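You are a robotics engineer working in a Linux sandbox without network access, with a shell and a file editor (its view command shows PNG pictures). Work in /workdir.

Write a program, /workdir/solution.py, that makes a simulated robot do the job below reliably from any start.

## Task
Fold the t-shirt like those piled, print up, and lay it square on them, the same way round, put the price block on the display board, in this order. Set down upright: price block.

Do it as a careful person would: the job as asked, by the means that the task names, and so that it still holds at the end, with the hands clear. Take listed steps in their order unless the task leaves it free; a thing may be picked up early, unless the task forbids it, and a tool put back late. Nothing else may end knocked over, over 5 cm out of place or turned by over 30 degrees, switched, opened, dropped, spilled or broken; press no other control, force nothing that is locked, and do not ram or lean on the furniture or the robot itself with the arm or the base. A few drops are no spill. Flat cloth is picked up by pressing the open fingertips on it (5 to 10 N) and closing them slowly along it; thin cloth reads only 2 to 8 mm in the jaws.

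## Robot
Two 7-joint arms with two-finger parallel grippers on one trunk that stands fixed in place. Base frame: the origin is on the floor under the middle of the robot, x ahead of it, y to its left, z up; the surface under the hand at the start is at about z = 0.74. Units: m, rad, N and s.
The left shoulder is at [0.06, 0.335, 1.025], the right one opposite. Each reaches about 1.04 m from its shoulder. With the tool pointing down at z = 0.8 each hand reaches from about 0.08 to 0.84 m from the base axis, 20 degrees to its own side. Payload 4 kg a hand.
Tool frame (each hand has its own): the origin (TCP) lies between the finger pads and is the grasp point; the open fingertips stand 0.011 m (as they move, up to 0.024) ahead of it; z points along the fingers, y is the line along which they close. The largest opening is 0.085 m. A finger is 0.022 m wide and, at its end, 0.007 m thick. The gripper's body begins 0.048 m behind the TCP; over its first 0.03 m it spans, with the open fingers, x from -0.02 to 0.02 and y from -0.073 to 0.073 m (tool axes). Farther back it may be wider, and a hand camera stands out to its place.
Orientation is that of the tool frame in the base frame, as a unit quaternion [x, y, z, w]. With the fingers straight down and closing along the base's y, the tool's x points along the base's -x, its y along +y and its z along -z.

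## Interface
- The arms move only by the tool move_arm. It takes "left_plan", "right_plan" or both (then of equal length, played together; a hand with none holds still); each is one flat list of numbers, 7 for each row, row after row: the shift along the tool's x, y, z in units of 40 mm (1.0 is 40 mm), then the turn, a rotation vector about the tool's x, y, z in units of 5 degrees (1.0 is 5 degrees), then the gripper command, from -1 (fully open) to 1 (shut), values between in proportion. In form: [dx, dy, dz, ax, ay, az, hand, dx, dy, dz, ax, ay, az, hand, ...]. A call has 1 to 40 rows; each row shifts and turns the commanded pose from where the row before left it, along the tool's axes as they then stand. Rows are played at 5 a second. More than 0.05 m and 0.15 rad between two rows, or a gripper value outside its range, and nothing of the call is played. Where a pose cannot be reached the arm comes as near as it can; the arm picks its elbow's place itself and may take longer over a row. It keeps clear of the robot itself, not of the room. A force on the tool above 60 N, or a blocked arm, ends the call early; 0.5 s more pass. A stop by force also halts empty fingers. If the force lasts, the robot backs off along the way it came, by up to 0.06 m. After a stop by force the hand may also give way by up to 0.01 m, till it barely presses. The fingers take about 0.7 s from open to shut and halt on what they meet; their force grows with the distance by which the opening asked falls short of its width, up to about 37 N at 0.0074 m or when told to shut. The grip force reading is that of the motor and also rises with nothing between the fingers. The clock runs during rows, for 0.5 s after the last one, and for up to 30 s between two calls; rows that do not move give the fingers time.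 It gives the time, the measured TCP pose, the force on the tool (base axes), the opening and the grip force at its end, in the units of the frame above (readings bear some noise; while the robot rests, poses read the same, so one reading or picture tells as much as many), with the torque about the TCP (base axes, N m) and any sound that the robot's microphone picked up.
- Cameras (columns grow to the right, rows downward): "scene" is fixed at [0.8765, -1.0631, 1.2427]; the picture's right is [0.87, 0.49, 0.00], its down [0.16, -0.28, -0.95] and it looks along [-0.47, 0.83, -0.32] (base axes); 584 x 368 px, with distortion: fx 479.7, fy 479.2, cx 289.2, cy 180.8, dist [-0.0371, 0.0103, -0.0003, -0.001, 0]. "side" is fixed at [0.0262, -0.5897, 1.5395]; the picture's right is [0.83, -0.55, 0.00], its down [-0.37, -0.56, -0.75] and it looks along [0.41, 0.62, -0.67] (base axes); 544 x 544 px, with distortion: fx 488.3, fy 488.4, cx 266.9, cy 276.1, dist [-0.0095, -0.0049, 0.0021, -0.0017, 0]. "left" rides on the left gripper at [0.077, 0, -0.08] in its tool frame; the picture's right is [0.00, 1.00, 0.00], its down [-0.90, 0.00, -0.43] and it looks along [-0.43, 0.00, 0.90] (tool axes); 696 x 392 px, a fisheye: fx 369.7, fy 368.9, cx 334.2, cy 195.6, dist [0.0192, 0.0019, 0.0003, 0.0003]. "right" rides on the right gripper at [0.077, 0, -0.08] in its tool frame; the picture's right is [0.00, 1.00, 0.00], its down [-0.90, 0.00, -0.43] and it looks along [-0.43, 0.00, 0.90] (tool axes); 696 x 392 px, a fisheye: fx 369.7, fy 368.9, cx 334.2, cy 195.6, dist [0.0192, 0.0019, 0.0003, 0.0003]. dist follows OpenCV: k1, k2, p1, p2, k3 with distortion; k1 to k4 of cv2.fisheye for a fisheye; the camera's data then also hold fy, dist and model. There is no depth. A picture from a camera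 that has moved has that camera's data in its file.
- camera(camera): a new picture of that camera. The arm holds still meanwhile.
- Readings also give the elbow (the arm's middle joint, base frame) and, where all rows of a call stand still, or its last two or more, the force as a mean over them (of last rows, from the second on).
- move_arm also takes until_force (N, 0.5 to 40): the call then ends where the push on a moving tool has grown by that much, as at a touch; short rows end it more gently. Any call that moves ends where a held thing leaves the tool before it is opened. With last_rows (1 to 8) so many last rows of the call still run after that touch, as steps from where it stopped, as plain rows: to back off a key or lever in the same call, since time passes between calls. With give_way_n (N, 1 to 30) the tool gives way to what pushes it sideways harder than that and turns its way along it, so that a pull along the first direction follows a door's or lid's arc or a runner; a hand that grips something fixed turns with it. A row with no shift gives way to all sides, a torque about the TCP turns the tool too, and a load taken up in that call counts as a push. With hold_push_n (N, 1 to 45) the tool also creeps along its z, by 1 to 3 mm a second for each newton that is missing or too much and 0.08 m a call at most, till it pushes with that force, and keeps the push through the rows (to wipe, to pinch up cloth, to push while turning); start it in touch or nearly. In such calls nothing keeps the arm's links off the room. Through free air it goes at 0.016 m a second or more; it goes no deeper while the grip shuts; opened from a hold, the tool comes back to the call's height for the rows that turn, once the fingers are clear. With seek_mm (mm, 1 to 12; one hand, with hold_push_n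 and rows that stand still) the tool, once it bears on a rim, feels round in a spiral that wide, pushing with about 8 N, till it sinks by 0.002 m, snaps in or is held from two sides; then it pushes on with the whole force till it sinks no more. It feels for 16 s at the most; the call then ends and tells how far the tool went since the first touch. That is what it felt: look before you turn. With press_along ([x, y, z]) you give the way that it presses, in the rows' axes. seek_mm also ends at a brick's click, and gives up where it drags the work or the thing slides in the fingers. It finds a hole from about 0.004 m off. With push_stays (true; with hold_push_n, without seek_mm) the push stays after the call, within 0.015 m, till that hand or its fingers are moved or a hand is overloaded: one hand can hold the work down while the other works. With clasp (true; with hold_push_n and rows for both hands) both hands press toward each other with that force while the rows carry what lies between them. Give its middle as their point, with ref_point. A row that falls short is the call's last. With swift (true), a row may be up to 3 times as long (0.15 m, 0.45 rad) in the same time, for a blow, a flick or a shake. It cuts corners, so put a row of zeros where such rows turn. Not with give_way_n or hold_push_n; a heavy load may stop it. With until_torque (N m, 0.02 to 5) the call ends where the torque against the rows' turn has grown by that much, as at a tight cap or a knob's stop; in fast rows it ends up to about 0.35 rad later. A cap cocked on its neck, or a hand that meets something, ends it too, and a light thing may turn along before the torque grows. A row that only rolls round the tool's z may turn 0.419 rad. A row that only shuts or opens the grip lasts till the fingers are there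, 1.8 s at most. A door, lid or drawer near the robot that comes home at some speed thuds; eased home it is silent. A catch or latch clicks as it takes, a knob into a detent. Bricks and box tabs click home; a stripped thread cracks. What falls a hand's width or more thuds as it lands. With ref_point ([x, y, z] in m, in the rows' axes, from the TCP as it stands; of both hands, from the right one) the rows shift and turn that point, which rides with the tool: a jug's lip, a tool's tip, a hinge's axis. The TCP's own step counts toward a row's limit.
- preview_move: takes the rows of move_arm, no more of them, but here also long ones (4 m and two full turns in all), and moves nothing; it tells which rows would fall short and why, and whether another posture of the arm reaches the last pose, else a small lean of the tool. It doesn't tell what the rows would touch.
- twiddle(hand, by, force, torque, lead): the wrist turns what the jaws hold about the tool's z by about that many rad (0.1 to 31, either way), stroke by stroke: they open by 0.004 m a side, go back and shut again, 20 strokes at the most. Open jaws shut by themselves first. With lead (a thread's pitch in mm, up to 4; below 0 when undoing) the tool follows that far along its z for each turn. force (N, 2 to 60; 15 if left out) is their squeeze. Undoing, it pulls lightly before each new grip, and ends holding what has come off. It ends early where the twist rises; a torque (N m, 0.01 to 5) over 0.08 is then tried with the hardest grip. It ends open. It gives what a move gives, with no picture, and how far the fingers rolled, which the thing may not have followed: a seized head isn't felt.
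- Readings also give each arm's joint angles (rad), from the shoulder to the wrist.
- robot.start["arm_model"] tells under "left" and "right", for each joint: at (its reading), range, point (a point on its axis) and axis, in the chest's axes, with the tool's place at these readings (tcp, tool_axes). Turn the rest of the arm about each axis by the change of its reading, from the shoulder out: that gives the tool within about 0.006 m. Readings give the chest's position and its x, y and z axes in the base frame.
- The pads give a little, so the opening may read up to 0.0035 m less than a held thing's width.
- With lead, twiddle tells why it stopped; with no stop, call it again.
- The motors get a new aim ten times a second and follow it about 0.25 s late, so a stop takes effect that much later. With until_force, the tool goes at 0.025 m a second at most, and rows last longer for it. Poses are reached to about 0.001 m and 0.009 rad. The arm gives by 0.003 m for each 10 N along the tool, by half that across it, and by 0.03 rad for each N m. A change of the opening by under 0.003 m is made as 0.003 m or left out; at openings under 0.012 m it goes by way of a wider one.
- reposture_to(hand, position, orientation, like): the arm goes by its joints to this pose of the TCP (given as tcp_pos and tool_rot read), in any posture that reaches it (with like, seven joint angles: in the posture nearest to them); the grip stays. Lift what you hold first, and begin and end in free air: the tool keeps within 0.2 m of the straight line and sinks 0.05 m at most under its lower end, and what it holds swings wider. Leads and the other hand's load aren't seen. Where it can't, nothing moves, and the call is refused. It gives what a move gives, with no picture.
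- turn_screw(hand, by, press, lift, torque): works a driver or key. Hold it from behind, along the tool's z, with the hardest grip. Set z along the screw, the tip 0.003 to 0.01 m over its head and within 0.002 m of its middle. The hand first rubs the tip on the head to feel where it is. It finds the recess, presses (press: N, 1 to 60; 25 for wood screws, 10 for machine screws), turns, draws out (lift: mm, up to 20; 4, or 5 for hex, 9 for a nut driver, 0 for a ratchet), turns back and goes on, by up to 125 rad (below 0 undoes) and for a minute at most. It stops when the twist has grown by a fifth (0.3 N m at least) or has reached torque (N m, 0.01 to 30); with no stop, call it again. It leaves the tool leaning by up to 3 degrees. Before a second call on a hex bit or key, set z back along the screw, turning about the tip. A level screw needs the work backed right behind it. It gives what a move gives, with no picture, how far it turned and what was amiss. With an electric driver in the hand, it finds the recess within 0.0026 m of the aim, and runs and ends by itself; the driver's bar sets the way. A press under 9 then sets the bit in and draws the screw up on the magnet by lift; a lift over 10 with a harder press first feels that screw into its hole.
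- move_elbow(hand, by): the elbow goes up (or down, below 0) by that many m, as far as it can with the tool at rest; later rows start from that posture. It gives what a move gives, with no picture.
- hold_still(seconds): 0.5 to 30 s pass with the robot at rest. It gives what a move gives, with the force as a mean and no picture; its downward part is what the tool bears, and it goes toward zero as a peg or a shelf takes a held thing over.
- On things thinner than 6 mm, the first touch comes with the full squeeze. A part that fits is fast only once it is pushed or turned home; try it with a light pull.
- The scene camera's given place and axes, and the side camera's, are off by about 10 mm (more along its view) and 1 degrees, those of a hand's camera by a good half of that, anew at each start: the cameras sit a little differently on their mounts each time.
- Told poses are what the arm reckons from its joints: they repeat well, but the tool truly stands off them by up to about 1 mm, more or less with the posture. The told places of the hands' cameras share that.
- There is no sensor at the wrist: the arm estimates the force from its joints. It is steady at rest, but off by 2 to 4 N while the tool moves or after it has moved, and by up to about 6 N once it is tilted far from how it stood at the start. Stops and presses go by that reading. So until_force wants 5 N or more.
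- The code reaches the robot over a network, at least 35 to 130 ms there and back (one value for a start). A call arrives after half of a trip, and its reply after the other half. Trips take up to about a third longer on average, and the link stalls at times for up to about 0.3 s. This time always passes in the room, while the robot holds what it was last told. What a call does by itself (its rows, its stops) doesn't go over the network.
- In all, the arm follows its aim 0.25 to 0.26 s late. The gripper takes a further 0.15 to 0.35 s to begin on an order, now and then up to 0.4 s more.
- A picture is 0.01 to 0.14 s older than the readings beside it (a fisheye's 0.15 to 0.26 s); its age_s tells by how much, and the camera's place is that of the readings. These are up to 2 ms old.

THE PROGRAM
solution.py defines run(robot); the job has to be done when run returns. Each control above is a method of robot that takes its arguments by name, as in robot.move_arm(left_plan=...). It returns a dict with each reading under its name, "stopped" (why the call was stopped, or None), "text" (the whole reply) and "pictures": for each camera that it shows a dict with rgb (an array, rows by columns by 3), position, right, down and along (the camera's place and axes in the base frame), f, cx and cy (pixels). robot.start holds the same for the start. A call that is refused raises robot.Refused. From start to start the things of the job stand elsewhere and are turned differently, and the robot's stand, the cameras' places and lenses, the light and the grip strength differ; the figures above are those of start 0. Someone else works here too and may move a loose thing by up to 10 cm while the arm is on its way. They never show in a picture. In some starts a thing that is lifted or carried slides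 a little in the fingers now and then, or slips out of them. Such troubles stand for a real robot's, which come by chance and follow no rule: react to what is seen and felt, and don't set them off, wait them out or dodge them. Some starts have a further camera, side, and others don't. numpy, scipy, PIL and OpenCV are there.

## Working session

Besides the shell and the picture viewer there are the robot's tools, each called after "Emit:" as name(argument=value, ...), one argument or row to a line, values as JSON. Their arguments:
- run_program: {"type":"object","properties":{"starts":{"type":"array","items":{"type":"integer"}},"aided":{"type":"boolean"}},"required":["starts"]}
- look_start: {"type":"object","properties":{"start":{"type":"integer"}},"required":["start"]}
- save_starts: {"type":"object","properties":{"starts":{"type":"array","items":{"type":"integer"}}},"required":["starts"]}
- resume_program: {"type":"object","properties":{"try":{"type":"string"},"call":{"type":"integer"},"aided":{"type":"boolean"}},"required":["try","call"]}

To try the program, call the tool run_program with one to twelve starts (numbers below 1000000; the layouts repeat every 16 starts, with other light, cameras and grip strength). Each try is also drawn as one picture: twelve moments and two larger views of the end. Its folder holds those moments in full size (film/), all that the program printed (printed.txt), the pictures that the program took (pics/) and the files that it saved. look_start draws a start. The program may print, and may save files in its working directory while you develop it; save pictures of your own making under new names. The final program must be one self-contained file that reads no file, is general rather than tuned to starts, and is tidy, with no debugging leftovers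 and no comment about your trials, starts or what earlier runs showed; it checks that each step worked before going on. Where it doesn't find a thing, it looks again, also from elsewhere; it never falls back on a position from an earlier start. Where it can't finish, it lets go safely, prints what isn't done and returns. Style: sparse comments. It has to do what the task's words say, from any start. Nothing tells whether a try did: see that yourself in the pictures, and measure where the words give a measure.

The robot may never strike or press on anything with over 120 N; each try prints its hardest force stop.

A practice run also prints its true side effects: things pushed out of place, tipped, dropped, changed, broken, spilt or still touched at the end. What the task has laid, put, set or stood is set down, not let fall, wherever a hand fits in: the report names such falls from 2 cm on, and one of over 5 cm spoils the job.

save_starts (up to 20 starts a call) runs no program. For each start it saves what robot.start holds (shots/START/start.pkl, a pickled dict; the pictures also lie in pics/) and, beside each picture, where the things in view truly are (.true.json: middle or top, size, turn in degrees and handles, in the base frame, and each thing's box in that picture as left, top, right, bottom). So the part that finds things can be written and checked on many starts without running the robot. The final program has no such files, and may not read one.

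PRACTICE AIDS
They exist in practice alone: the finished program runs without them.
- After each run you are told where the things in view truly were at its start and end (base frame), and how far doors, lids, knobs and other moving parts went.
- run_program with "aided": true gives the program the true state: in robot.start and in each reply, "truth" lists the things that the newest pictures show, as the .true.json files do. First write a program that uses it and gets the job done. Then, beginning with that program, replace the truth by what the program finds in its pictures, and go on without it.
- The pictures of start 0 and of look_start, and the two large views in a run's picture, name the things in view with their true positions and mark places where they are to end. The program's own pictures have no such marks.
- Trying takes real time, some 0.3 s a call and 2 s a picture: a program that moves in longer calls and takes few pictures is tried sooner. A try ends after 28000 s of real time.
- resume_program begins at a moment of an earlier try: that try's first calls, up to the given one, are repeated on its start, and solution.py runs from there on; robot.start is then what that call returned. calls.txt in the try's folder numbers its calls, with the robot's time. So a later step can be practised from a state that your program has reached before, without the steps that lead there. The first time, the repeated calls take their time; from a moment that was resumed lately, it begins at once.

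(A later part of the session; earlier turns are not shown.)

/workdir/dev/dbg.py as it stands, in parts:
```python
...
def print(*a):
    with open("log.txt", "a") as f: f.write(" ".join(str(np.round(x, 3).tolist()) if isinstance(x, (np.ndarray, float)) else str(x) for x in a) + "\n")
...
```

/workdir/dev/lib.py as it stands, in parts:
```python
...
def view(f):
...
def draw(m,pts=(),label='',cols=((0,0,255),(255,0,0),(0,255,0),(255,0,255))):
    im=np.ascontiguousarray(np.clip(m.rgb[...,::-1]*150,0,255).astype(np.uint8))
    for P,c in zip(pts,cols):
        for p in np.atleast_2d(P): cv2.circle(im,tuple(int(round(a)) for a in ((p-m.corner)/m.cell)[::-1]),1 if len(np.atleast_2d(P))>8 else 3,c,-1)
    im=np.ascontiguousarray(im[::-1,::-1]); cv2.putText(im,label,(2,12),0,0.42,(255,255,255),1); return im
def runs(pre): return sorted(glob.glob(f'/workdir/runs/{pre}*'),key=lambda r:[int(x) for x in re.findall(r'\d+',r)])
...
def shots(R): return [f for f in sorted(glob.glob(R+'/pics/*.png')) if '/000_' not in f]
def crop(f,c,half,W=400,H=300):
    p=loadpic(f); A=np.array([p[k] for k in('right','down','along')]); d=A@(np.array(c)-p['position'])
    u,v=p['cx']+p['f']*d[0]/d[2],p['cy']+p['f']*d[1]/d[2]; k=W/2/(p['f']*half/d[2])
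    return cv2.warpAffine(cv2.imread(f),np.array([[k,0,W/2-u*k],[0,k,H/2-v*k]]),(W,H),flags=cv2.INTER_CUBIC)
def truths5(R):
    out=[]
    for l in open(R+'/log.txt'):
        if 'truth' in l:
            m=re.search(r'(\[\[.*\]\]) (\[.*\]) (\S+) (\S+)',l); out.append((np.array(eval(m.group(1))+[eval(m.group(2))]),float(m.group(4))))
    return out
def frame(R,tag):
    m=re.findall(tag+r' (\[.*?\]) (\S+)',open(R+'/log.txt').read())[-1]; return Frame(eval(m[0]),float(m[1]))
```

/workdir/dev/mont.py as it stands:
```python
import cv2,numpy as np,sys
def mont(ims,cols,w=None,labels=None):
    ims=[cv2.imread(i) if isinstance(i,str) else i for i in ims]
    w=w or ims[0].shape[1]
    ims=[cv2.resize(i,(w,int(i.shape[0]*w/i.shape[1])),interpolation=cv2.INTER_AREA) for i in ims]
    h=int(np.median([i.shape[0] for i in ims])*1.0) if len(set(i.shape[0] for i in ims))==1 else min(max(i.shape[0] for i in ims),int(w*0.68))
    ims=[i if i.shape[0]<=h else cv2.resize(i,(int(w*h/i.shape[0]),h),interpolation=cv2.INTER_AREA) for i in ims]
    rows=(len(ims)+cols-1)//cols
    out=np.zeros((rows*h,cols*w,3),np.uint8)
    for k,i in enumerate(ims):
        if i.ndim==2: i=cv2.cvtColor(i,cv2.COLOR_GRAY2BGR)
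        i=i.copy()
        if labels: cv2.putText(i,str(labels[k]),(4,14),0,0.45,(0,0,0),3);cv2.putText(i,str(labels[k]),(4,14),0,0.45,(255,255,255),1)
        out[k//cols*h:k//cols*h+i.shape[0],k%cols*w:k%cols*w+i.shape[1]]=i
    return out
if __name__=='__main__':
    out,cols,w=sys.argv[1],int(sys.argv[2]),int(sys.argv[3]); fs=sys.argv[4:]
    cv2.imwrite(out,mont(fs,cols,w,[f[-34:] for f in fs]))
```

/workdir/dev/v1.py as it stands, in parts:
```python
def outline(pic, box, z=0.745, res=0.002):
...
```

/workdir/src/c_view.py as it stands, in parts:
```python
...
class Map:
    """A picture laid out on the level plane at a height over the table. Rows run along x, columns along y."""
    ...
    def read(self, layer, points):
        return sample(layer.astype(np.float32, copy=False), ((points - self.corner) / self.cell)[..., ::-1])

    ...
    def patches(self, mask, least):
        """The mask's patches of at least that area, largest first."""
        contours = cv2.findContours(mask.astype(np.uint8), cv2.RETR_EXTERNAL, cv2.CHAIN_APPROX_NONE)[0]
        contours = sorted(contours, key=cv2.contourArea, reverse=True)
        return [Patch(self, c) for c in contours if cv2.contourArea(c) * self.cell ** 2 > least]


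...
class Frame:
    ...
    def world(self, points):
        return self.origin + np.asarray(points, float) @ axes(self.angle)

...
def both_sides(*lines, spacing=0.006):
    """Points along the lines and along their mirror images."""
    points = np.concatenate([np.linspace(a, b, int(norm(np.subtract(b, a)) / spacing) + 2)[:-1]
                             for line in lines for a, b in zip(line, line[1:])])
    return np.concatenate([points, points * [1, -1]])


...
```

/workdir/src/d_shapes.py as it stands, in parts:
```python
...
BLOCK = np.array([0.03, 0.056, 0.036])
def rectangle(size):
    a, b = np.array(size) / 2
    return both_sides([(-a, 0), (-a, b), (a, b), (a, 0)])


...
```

View /tmp/m1.jpg

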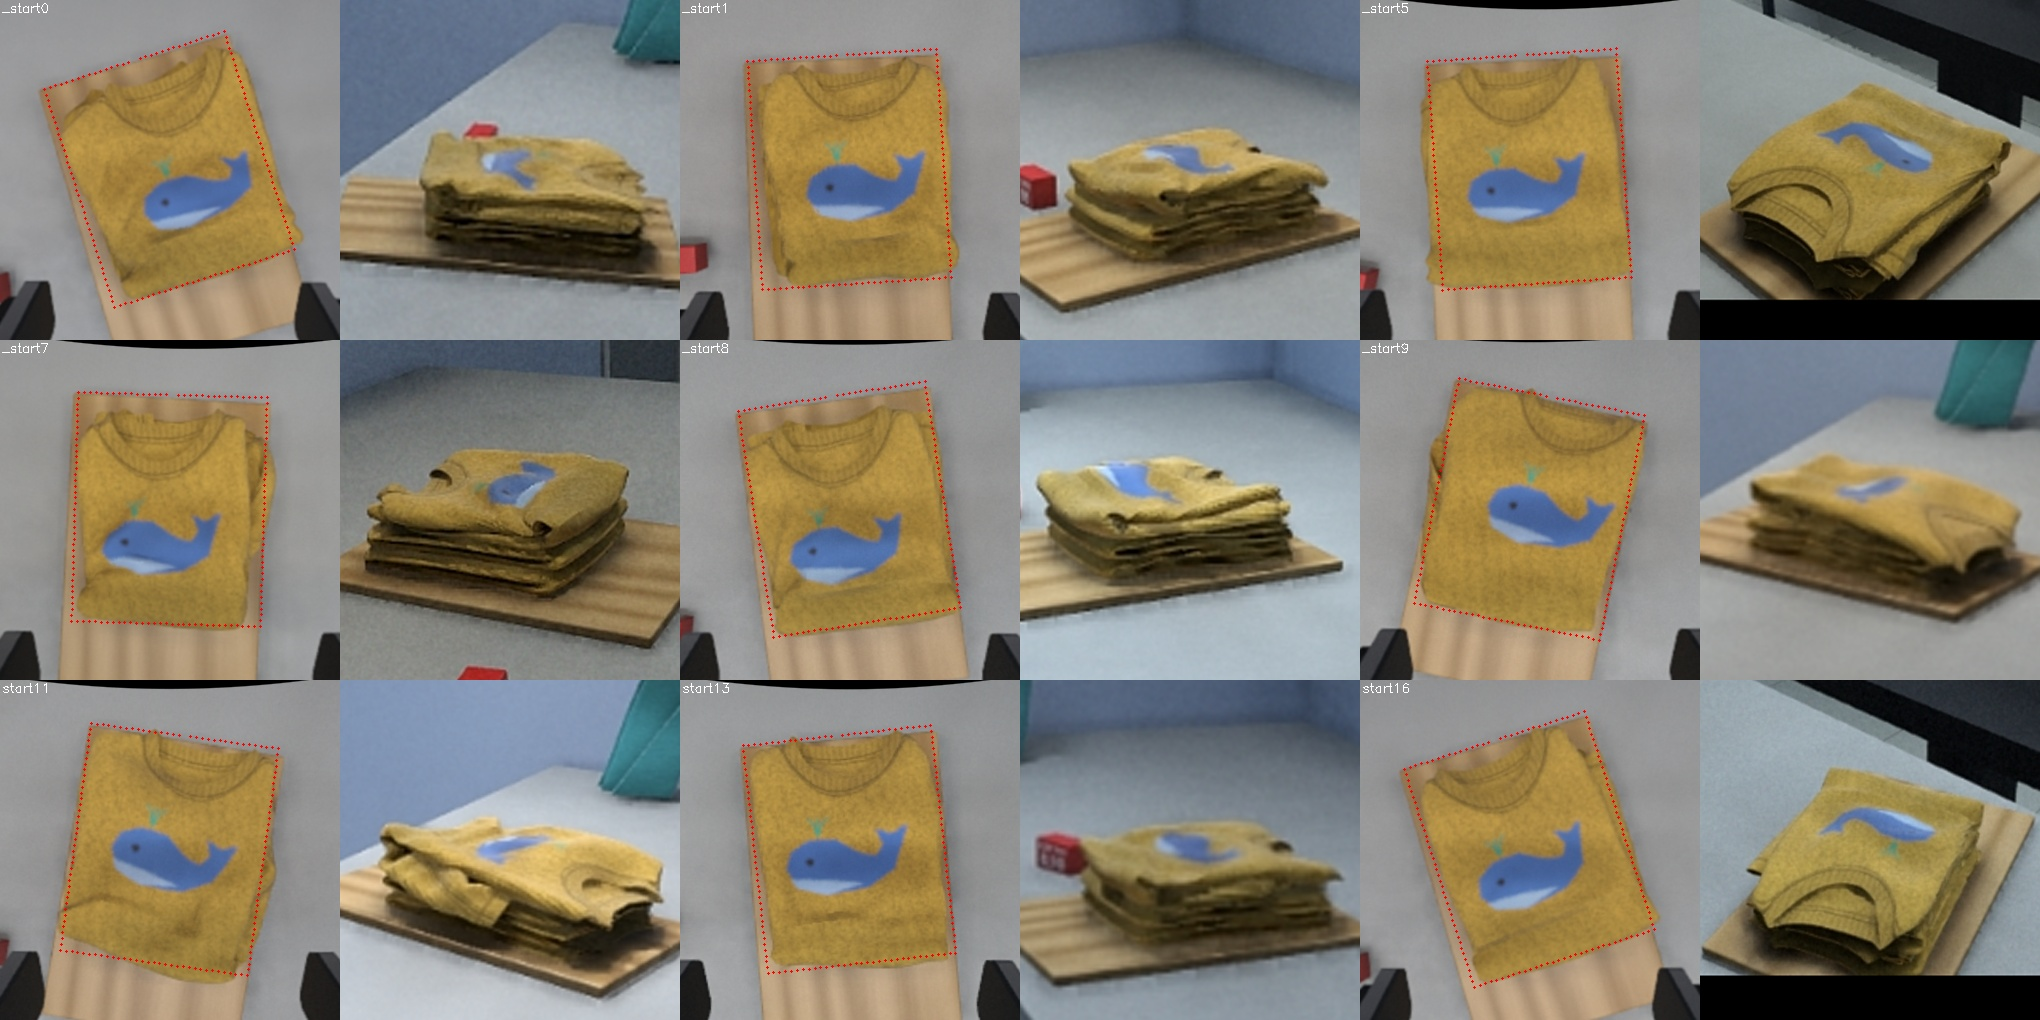

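```bash
cd /workdir && cat > /tmp/a.py <<'E'
exec(open('/workdir/dev/lib.py').read())
ims=[]
for R in runs('011'):
    if int(R.split('start')[1]) not in (0,5,8,13,16,7): continue
    S=shots(R); sc=[f for f in S if 'scene' in f]
    i=S.index(sc[0]); b=frame(R,'bench')
    m=Map(view(S[i-1]),b.world([0.16,0]),0.27,0.005,0.001); a=draw(m,[],R[-7:])[130:470]
    c=crop(sc[0],[*b.world([-0.06,0]),0.98],0.2,240,340)
    m=Map(view(S[i+1]),b.world([0.16,0]),0.27,0.005,0.001); d=draw(m,[],R[-7:])[130:470]
    ims.append(cv2.resize(np.hstack([a,c,d]),None,fx=0.78,fy=0.78,interpolation=cv2.INTER_AREA))
rows=[np.hstack(ims[i:i+2]) for i in range(0,6,2)]
cv2.imwrite('/tmp/m1.jpg',np.vstack(rows))
for R in runs('011'): print(R[-7:],[round(t[1]-0.74,3) for t in truths5(R)])
E
python3 /tmp/a.py; grep -n "^def \|^    def " dev/e[2-5].py dev/j[1-3].py | cut -d: -f1,3 | tr '\n' ' ' | sed 's/    def //g; s/dev\///g' | cut -c1-2500
```

```text
_start0 [0.111, 0.111, 0.111, 0.033, 0.491, 0.03, 0.045, 0.035, 0.038, 0.038, 0.296, 0.088, 0.088, 0.088, 0.088, 0.088]
_start1 [0.111, 0.111, 0.111, 0.035, 0.491, 0.032, 0.041, 0.043, 0.047, 0.047, 0.295, 0.096, 0.096, 0.096, 0.095, 0.095]
_start4 [0.111, 0.111, 0.111, 0.033, 0.489, 0.03]
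_start5 [0.111, 0.111, 0.11, 0.032, 0.488, 0.031, 0.04, 0.039, 0.046, 0.046, 0.298, 0.092, 0.092, 0.092, 0.092, 0.092]
_start6 [0.111, 0.111, 0.111, 0.032, 0.484, 0.032, 0.038]
_start7 [0.111, 0.111, 0.111, 0.03, 0.49, 0.037, 0.037, 0.044, 0.046, 0.046, 0.296, 0.093, 0.093, 0.093, 0.093, 0.093]
_start8 [0.111, 0.111, 0.111, 0.033, 0.47, 0.038, 0.041, 0.046, 0.039, 0.039, 0.298, 0.095, 0.095, 0.095, 0.095, 0.095]
_start9 [0.111, 0.111, 0.111, 0.034, 0.469, 0.029, 0.041, 0.035, 0.039, 0.039, 0.306, 0.089, 0.089, 0.089]
start11 [0.111, 0.111, 0.11, 0.036, 0.487, 0.029, 0.036, 0.047, 0.051, 0.051, 0.314, 0.096, 0.096, 0.096, 0.096, 0.096]
start13 [0.111, 0.111, 0.111, 0.034, 0.483, 0.028, 0.03, 0.042, 0.038, 0.038, 0.312, 0.088, 0.088, 0.088]
start14 [0.111, 0.111, 0.11, 0.031, 0.471, 0.03]
start16 [0.111, 0.111, 0.11, 0.03, 0.496, 0.033, 0.033, 0.051, 0.047, 0.047, 0.294, 0.09, 0.09, 0.09, 0.09, 0.09]
e2.py:def run(robot) e3.py:def run(robot) e3.py:pair(x, z, half, lean, inw=20) e3.py:both(ps, **kw) e4.py:def run(robot) e4.py:overview() e4.py:mirror(p, sg) e4.py:grasp(h, p, closing, sg) e4.py:sleeve_pt(sg) e4.py:hem_pt(sg) e4.py:fold(sg, **pts) e5.py:def run(robot) e5.py:overview(dx=0.2, z=0.42) e5.py:axes() e5.py:grasp(h, p, closing, lean, w=0.035, z=0.0, near=None) e5.py:corner(sg) e5.py:at(d, z, lean) j1.py:__init__(self, robot) j1.py:view(self, hand) j1.py:over(self, xy, height, spin=0) j1.py:parked(self, h) j1.py:shirt(self, xy, height=0.54, level=0.005) j1.py:pinch(self, spots, approach=True) j1.py:let_go(self, away, opening=0.025, far=0.04) j1.py:survey(self) j1.py:both(self, *stops, **kw) j1.py:pair(self, along, z, half, lean=0, inward=20, spin=60) j1.py:first_lay(self) j1.py:shoulders(self, P) j1.py:arc(self, s, to, top, lean, end, n=6) j1.py:sides(self, P) j1.py:half(self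, shirt, F, P) j1.py:transfer(self, F, P) j1.py:def run(robot) j2.py:__init__(self, robot) j2.py:view(self, hand) j2.py:over(self, xy, height, spin=0) j2.py:parked(self, h) j2.py:shirt(self, xy, height=0.54, level=0.005) j2.py:pinch(self, spots, approach=True) j2.py:let_go(self, away, opening=0.025, far=0.04) j2.py:survey(self) j2.py:both(self, *stops, **kw) j2.py:pair(self, along, z, half, lean=0, inward=20, spin=60) j2.py:first_lay(self) j2.py:hem_hang(self, P) j2.py:arc(self, s, to, top, lean, end, n=6) j2.py:sides(self, P) j2.py:half(self, shirt, F, P) j2.py:transfer(self, F, P) j2.py:def run(robot) j3.py:__init__(self, robot) j3.py:view(self, hand) j3.py:over(self, xy, height, spin=0) j3.py:parked(self, h) j3.py:shirt(self, xy, height=0.54, level=0.005) j3.py:pinch(self, spots, shut=0, approach=True) j3.py:let_go(self, away, opening=0.025, far=0.02) j3.py:survey(self) j3.py:both(self, *stops, **kw) j3.py:pair(self, F, along, z, half, lean, inward, spin, opening=0) j3.py:first_lay(self, P) j3.py:hem_hang(self, P) j3.py:arc(self, s, to, top, lean, end, n=6) j3.py:sides(self, P) j3.py:across(self, F, along, z, half, lean=0, opening=0, inward=25) j3.py:half(self, shirt, F, P) j3.py:lay(self, F, P, shut) j3.py:finish(self) j3.py:def run(robot) 
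```

View /tmp/m1.jpg

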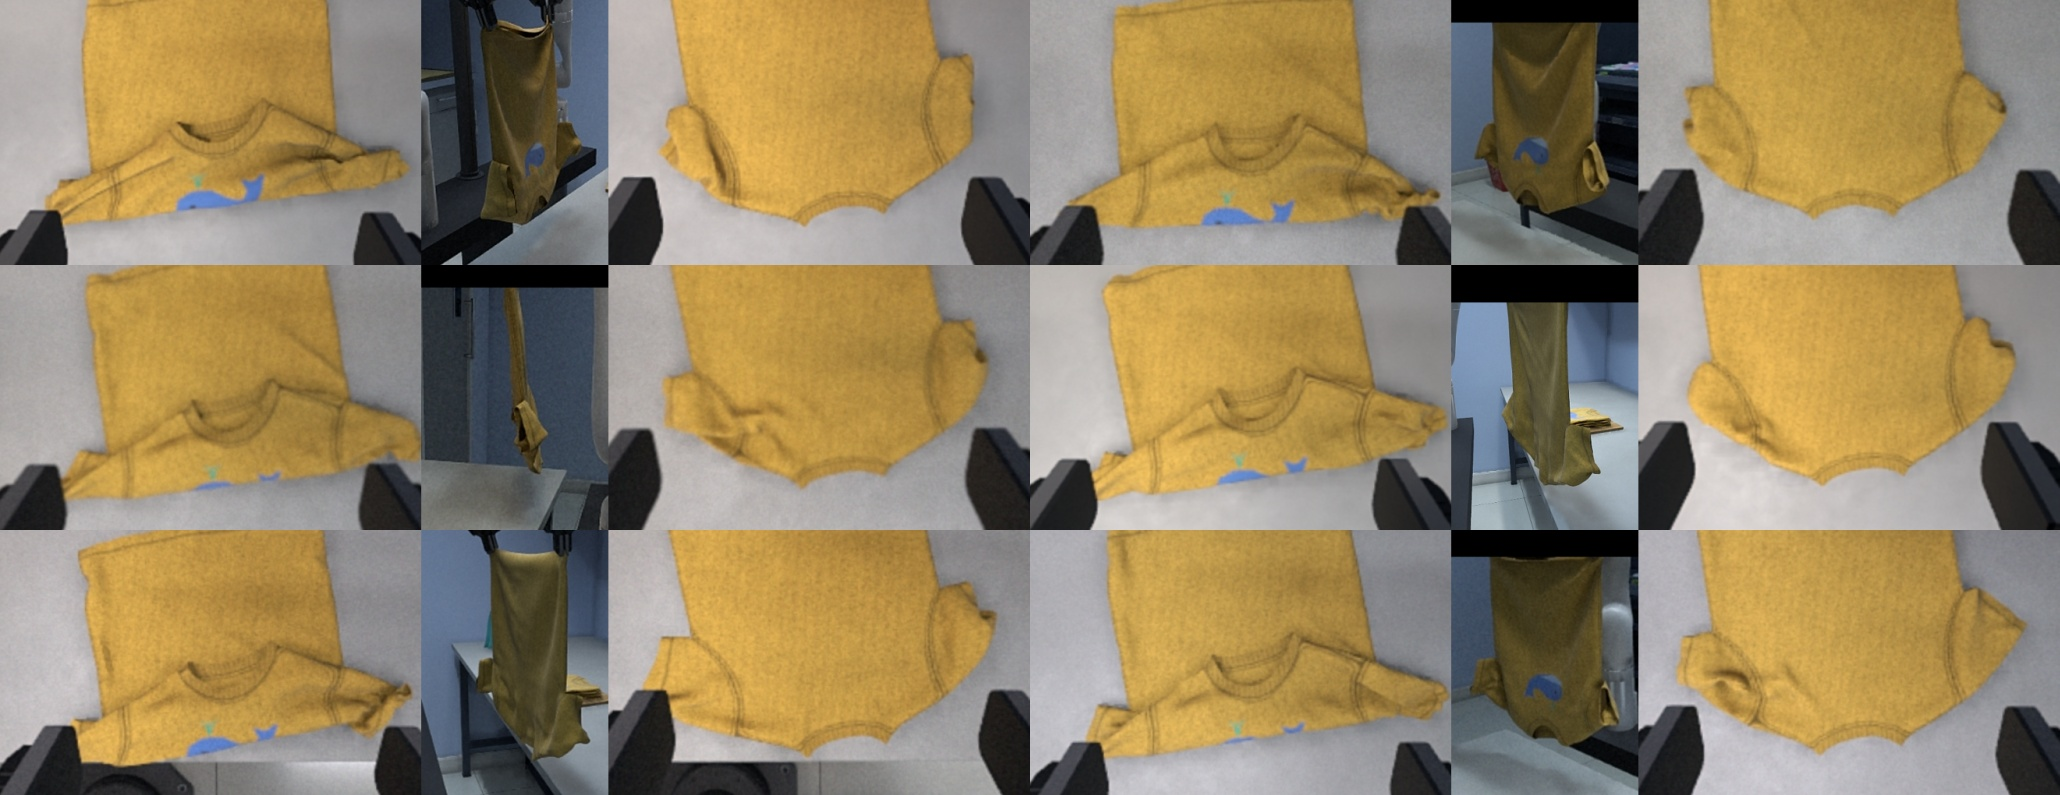

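```bash
cd /workdir && cat > /tmp/a.py <<'E'
exec(open('/workdir/dev/lib.py').read())
ims=[]
for R in runs('011'):
    if int(R.split('start')[1]) not in (0,5,8,13,11,7,9,16): continue
    S=shots(R); sc=[f for f in S if 'scene' in f]
    i=S.index(sc[0]); b=frame(R,'flat'); s=frame(R,'strip')
    row=[]
    for k in (2,3,5):
        m=Map(view(S[i+k]),b.world([0.2,0]),0.25,0.008,0.0014)
        im=draw(m,[b.world(both_sides([(0,0),(0,0.095),(0.42,0.095),(0.42,0)],spacing=0.02)),s.world(both_sides([(0,0),(0.42,0)],spacing=0.02))],'')
        M=cv2.getRotationMatrix2D((179,179),-b.angle,1); im=cv2.warpAffine(im,M,im.shape[:2])[10:-10,(60 if k==2 else 95):-95]
        row.append(im)
    im=np.ascontiguousarray(np.hstack(row)); cv2.putText(im,R[-7:],(2,12),0,0.45,(255,255,255),1); ims.append(im)
rows=[np.hstack(ims[i:i+4]) for i in range(0,8,4)]
cv2.imwrite('/tmp/m1.jpg',np.vstack(rows))
E
python3 /tmp/a.py; grep -E "^(cuff|pinch)" runs/011_start4/log.txt | tail -4 | cut -c1-260;  grep -E "^(extra|packet|grip)" runs/011_start{7,11,9}/log.txt | cut -c9-200
```

```text
pinch t=66 real=442 | l at=[0.51, 0.095, 0.22] e=[-0.1, 0.2, 0.3] w=34.8 F=[0.1, 0.9, 0.4] el=1.40 o=[0, -10, 0] | r at=[0.833, -0.412, 0.0] e=[-0.5, -0.7, 2.0] w=2.9 F=[-0.1, 2.3, 2.5] el=1.16 o=[15, 3, 12]
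pinch t=76 real=502 | l at=[0.51, 0.095, 0.22] e=[-0.1, -0.0, 0.2] w=34.8 F=[-2.6, 0.6, -0.3] el=1.40 o=[0, -10, 0] | r at=[0.576, -0.528, 0.0] e=[-0.4, -0.7, 1.1] w=0.0 F=[-0.7, -0.8, 0.8] el=1.29 o=[0, 0, 27]
pinch t=79 real=521 | l at=[0.51, 0.095, 0.22] e=[-0.2, 0.1, 0.2] w=34.8 F=[-1.6, 0.9, 0.0] el=1.40 o=[0, -10, 0] | r at=[0.578, -0.523, 0.0] e=[0.0, 0.0, 2.1] w=0.0 F=[-0.6, 0.9, 3.3] el=1.29 o=[0, 0, 27]
pinch t=83 real=557 | l at=[0.51, 0.095, 0.22] e=[-0.2, -0.0, 0.2] w=34.8 F=[-1.6, 0.5, -0.6] el=1.40 o=[0, -10, 0] | r at=[0.579, -0.517, 0.0] e=[0.3, -0.1, 2.3] w=0.0 F=[0.1, 0.4, 4.1] el=1.29 o=[0, 0, 27]
_start7/log.txt:extra {'left': np.float64(0.0026297841557177404), 'right': np.float64(0.006996717858156809)} 0.067
_start7/log.txt:packet [-0.021, -0.109] [0.202, 0.09]
_start7/log.txt:grip {'left': array([0.18140058, 0.0700375 ]), 'right': array([ 0.18561821, -0.07154688])}
_start11/log.txt:extra {'left': np.float64(0.0034741677684771433), 'right': np.float64(0.004432138992798873)} 0.073
_start11/log.txt:packet [-0.011, -0.098] [0.22, 0.111]
_start11/log.txt:grip {'left': array([0.18483077, 0.09125061]), 'right': array([ 0.20452951, -0.07099081])}
_start9/log.txt:extra {'left': np.float64(-0.008307088230404491), 'right': np.float64(0.005376785529103645)} 0.065
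_start9/log.txt:packet [-0.007, -0.091] [0.211, 0.101]
_start9/log.txt:grip {'left': array([0.19342748, 0.08053029]), 'right': array([ 0.19603711, -0.06547336])}
```

View /tmp/m1.jpg

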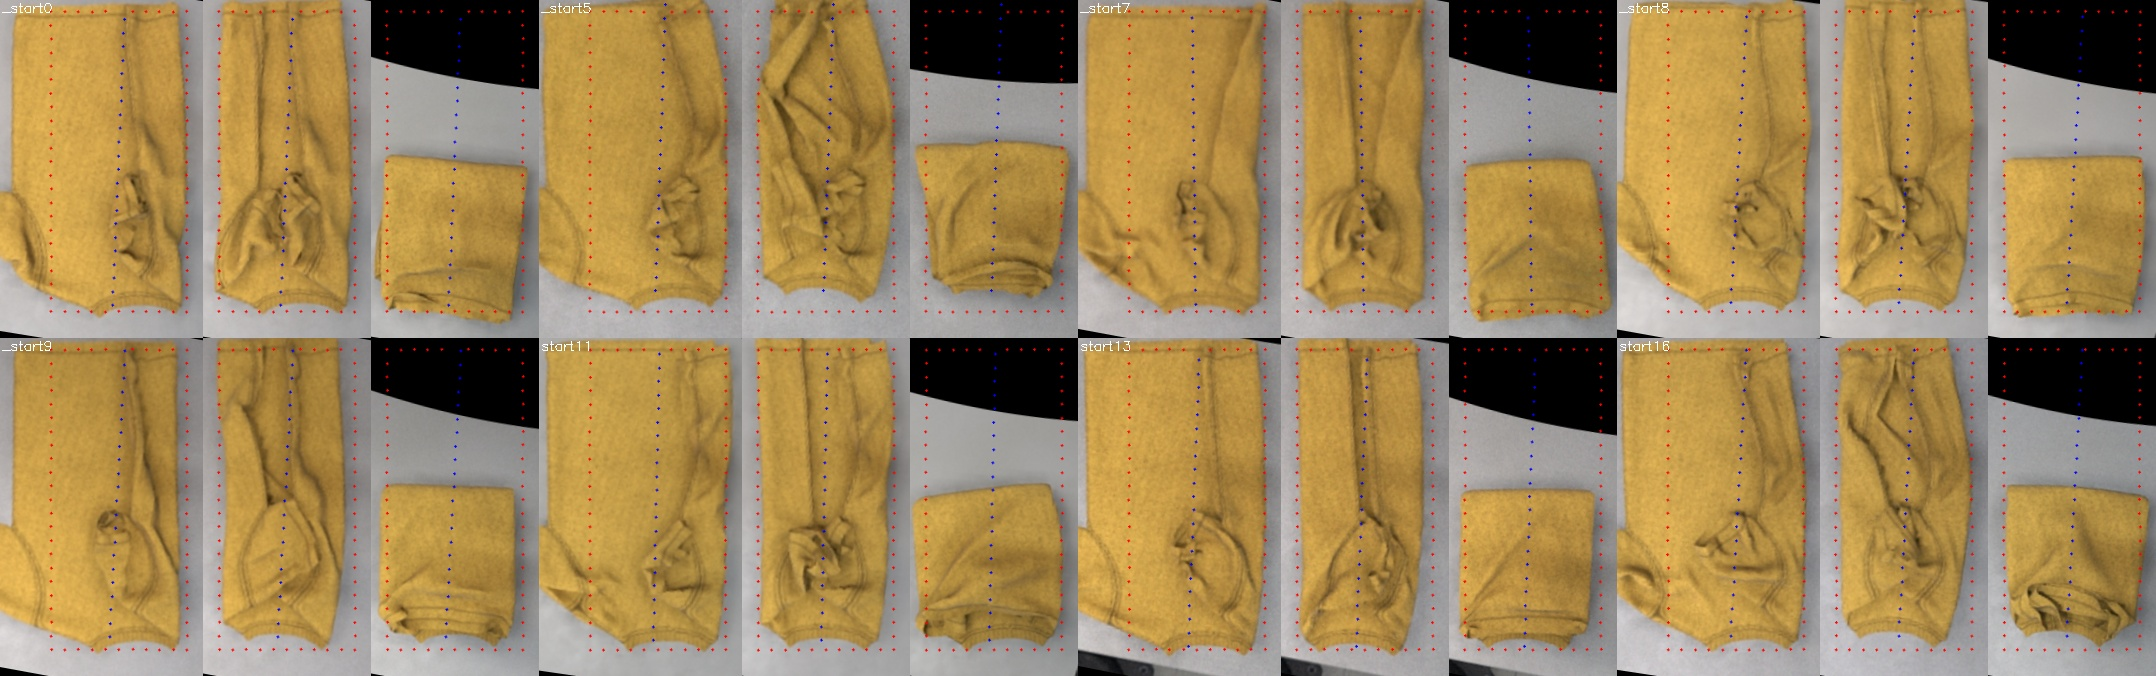

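```bash
cd /workdir && cat > /tmp/a.py <<'E'
exec(open('/workdir/dev/lib.py').read())
rows=[]
for R in runs('011'):
    if int(R.split('start')[1]) not in (0,11,13): continue
    S=shots(R); sc=[f for f in S if 'scene' in f]
    i=S.index(sc[-1]); fs=[S[i-1]]+S[i+1:]
    row=[cv2.resize(cv2.imread(f),(487,274),interpolation=cv2.INTER_AREA) for f in fs]
    if len(row)<4:
        for s in (7,8):
            F=sorted(glob.glob(f'/workdir/runs/011_start{s}/film/*'))
            row.append(cv2.resize(cv2.imread(F[-2]),(487,274),interpolation=cv2.INTER_AREA))
    rows.append(np.hstack(row[:4]))
cv2.imwrite('/tmp/m1.jpg',np.vstack(rows))
E
python3 /tmp/a.py; ls runs/011_start7/film | tr '\n' ' '; grep -h "^block t" runs/011_start{7,11}/log.txt | cut -c1-130
```

```text
00_0s.png 01_14s.png 02_33s.png 03_44s.png 04_57s.png 05_70s.png 06_88s.png 07_102s.png 08_124s.png 09_141s.png 10_161s.png 11_179s.png block t=168 real=1239 | l at=[0.353, 0.454, 0.012] e=[0.1, 0.9, 1.7] w=57.1 F=[2.4, 1.8, 0.8] el=1.37 o=[-8, -1, 10] | r at=[0.51,
block t=171 real=1243 | l at=[0.307, 0.202, 0.042] e=[0.8, 1.3, -0.9] w=57.1 F=[0.6, 0.9, -0.5] el=1.40 o=[-8, 0, -3] | r at=[0.51
block t=173 real=1249 | l at=[0.309, 0.203, 0.025] e=[0.0, 0.0, 0.0] w=57.1 F=[0.1, 1.2, 0.5] el=1.39 o=[-8, 1, -3] | r at=[0.51, 
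block t=164 real=1384 | l at=[0.481, 0.462, 0.012] e=[0.5, 0.7, 0.3] w=60.5 F=[-0.9, 0.5, -0.3] el=1.36 o=[8, -3, -20] | r at=[0.5
block t=167 real=1387 | l at=[0.42, 0.272, 0.042] e=[-0.2, 0.4, 0.5] w=60.5 F=[0.1, 0.9, 0.6] el=1.40 o=[8, -1, -9] | r at=[0.51, 
block t=169 real=1392 | l at=[0.421, 0.272, 0.024] e=[0.0, 0.0, 0.0] w=60.2 F=[-0.5, 0.3, 1.7] el=1.39 o=[8, -1, -10] | r at=[0.51
```

View /tmp/m1.jpg

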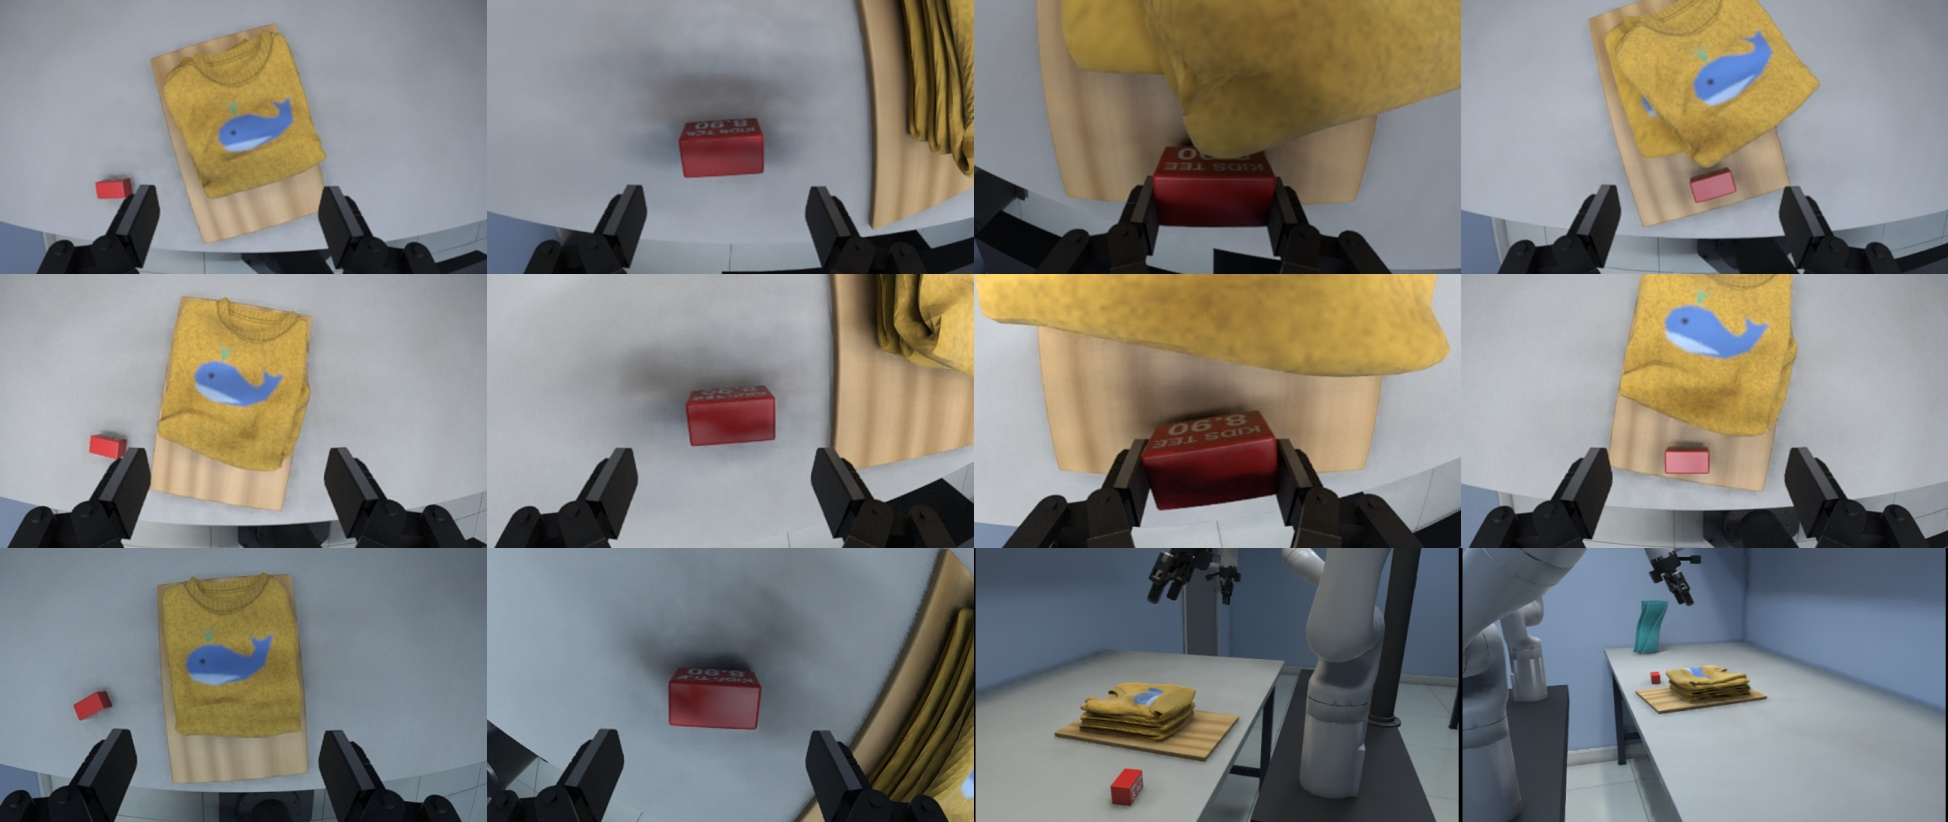

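```bash
cd /workdir && tail -12 runs/011_start13/log.txt | cut -c1-150; cat > /tmp/a.py <<'E'
exec(open('/workdir/dev/lib.py').read())
rows=[]
for R in runs('011'):
    if int(R.split('start')[1]) not in (0,11,13): continue
    S=shots(R); sc=[f for f in S if 'scene' in f]
    i=S.index(sc[-1]); fs=[S[i-1]]+S[i+1:i+2]
    b=frame(R,'block')
    for f in fs:
        m=Map(view(f),b.origin,0.07,0.036,0.0005)
        rows.append(draw(m,[p.outline[::4] for p in m.patches(m.red,0.00001)]+[b.world(rectangle(BLOCK[:2]))]))
        print(m.rgb[140,140])
cv2.imwrite('/tmp/m1.jpg',np.hstack(rows))
E
python3 /tmp/a.py
```

```text
    ~~~~~^^^^^^^
  File "solution.py", line 766, in run
    job.place_block(view)
    ~~~~~~~~~~~~~~~^^^^^^
  File "solution.py", line 730, in place_block
    seen, block = block, self.see_block(self.view("left"), block.origin)
                         ~~~~~~~~~~~~~~^^^^^^^^^^^^^^^^^^^^^^^^^^^^^^^^^
  File "solution.py", line 710, in see_block
    patch = chart.patches(chart.red, 0.0005)[0]
            ~~~~~~~~~~~~~~~~~~~~~~~~~~~~~~~~^^^
IndexError: list index out of range

[1.2798386  0.41738284 0.42961735]
[0.8127694  0.3416805  0.36157227]
[1.2635148  0.40655896 0.40868056]
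[0.66165864 0.17326036 0.16961116]
[1.2965001  0.36889648 0.3730873 ]
[0.82308465 0.40716913 0.4177296 ]
```

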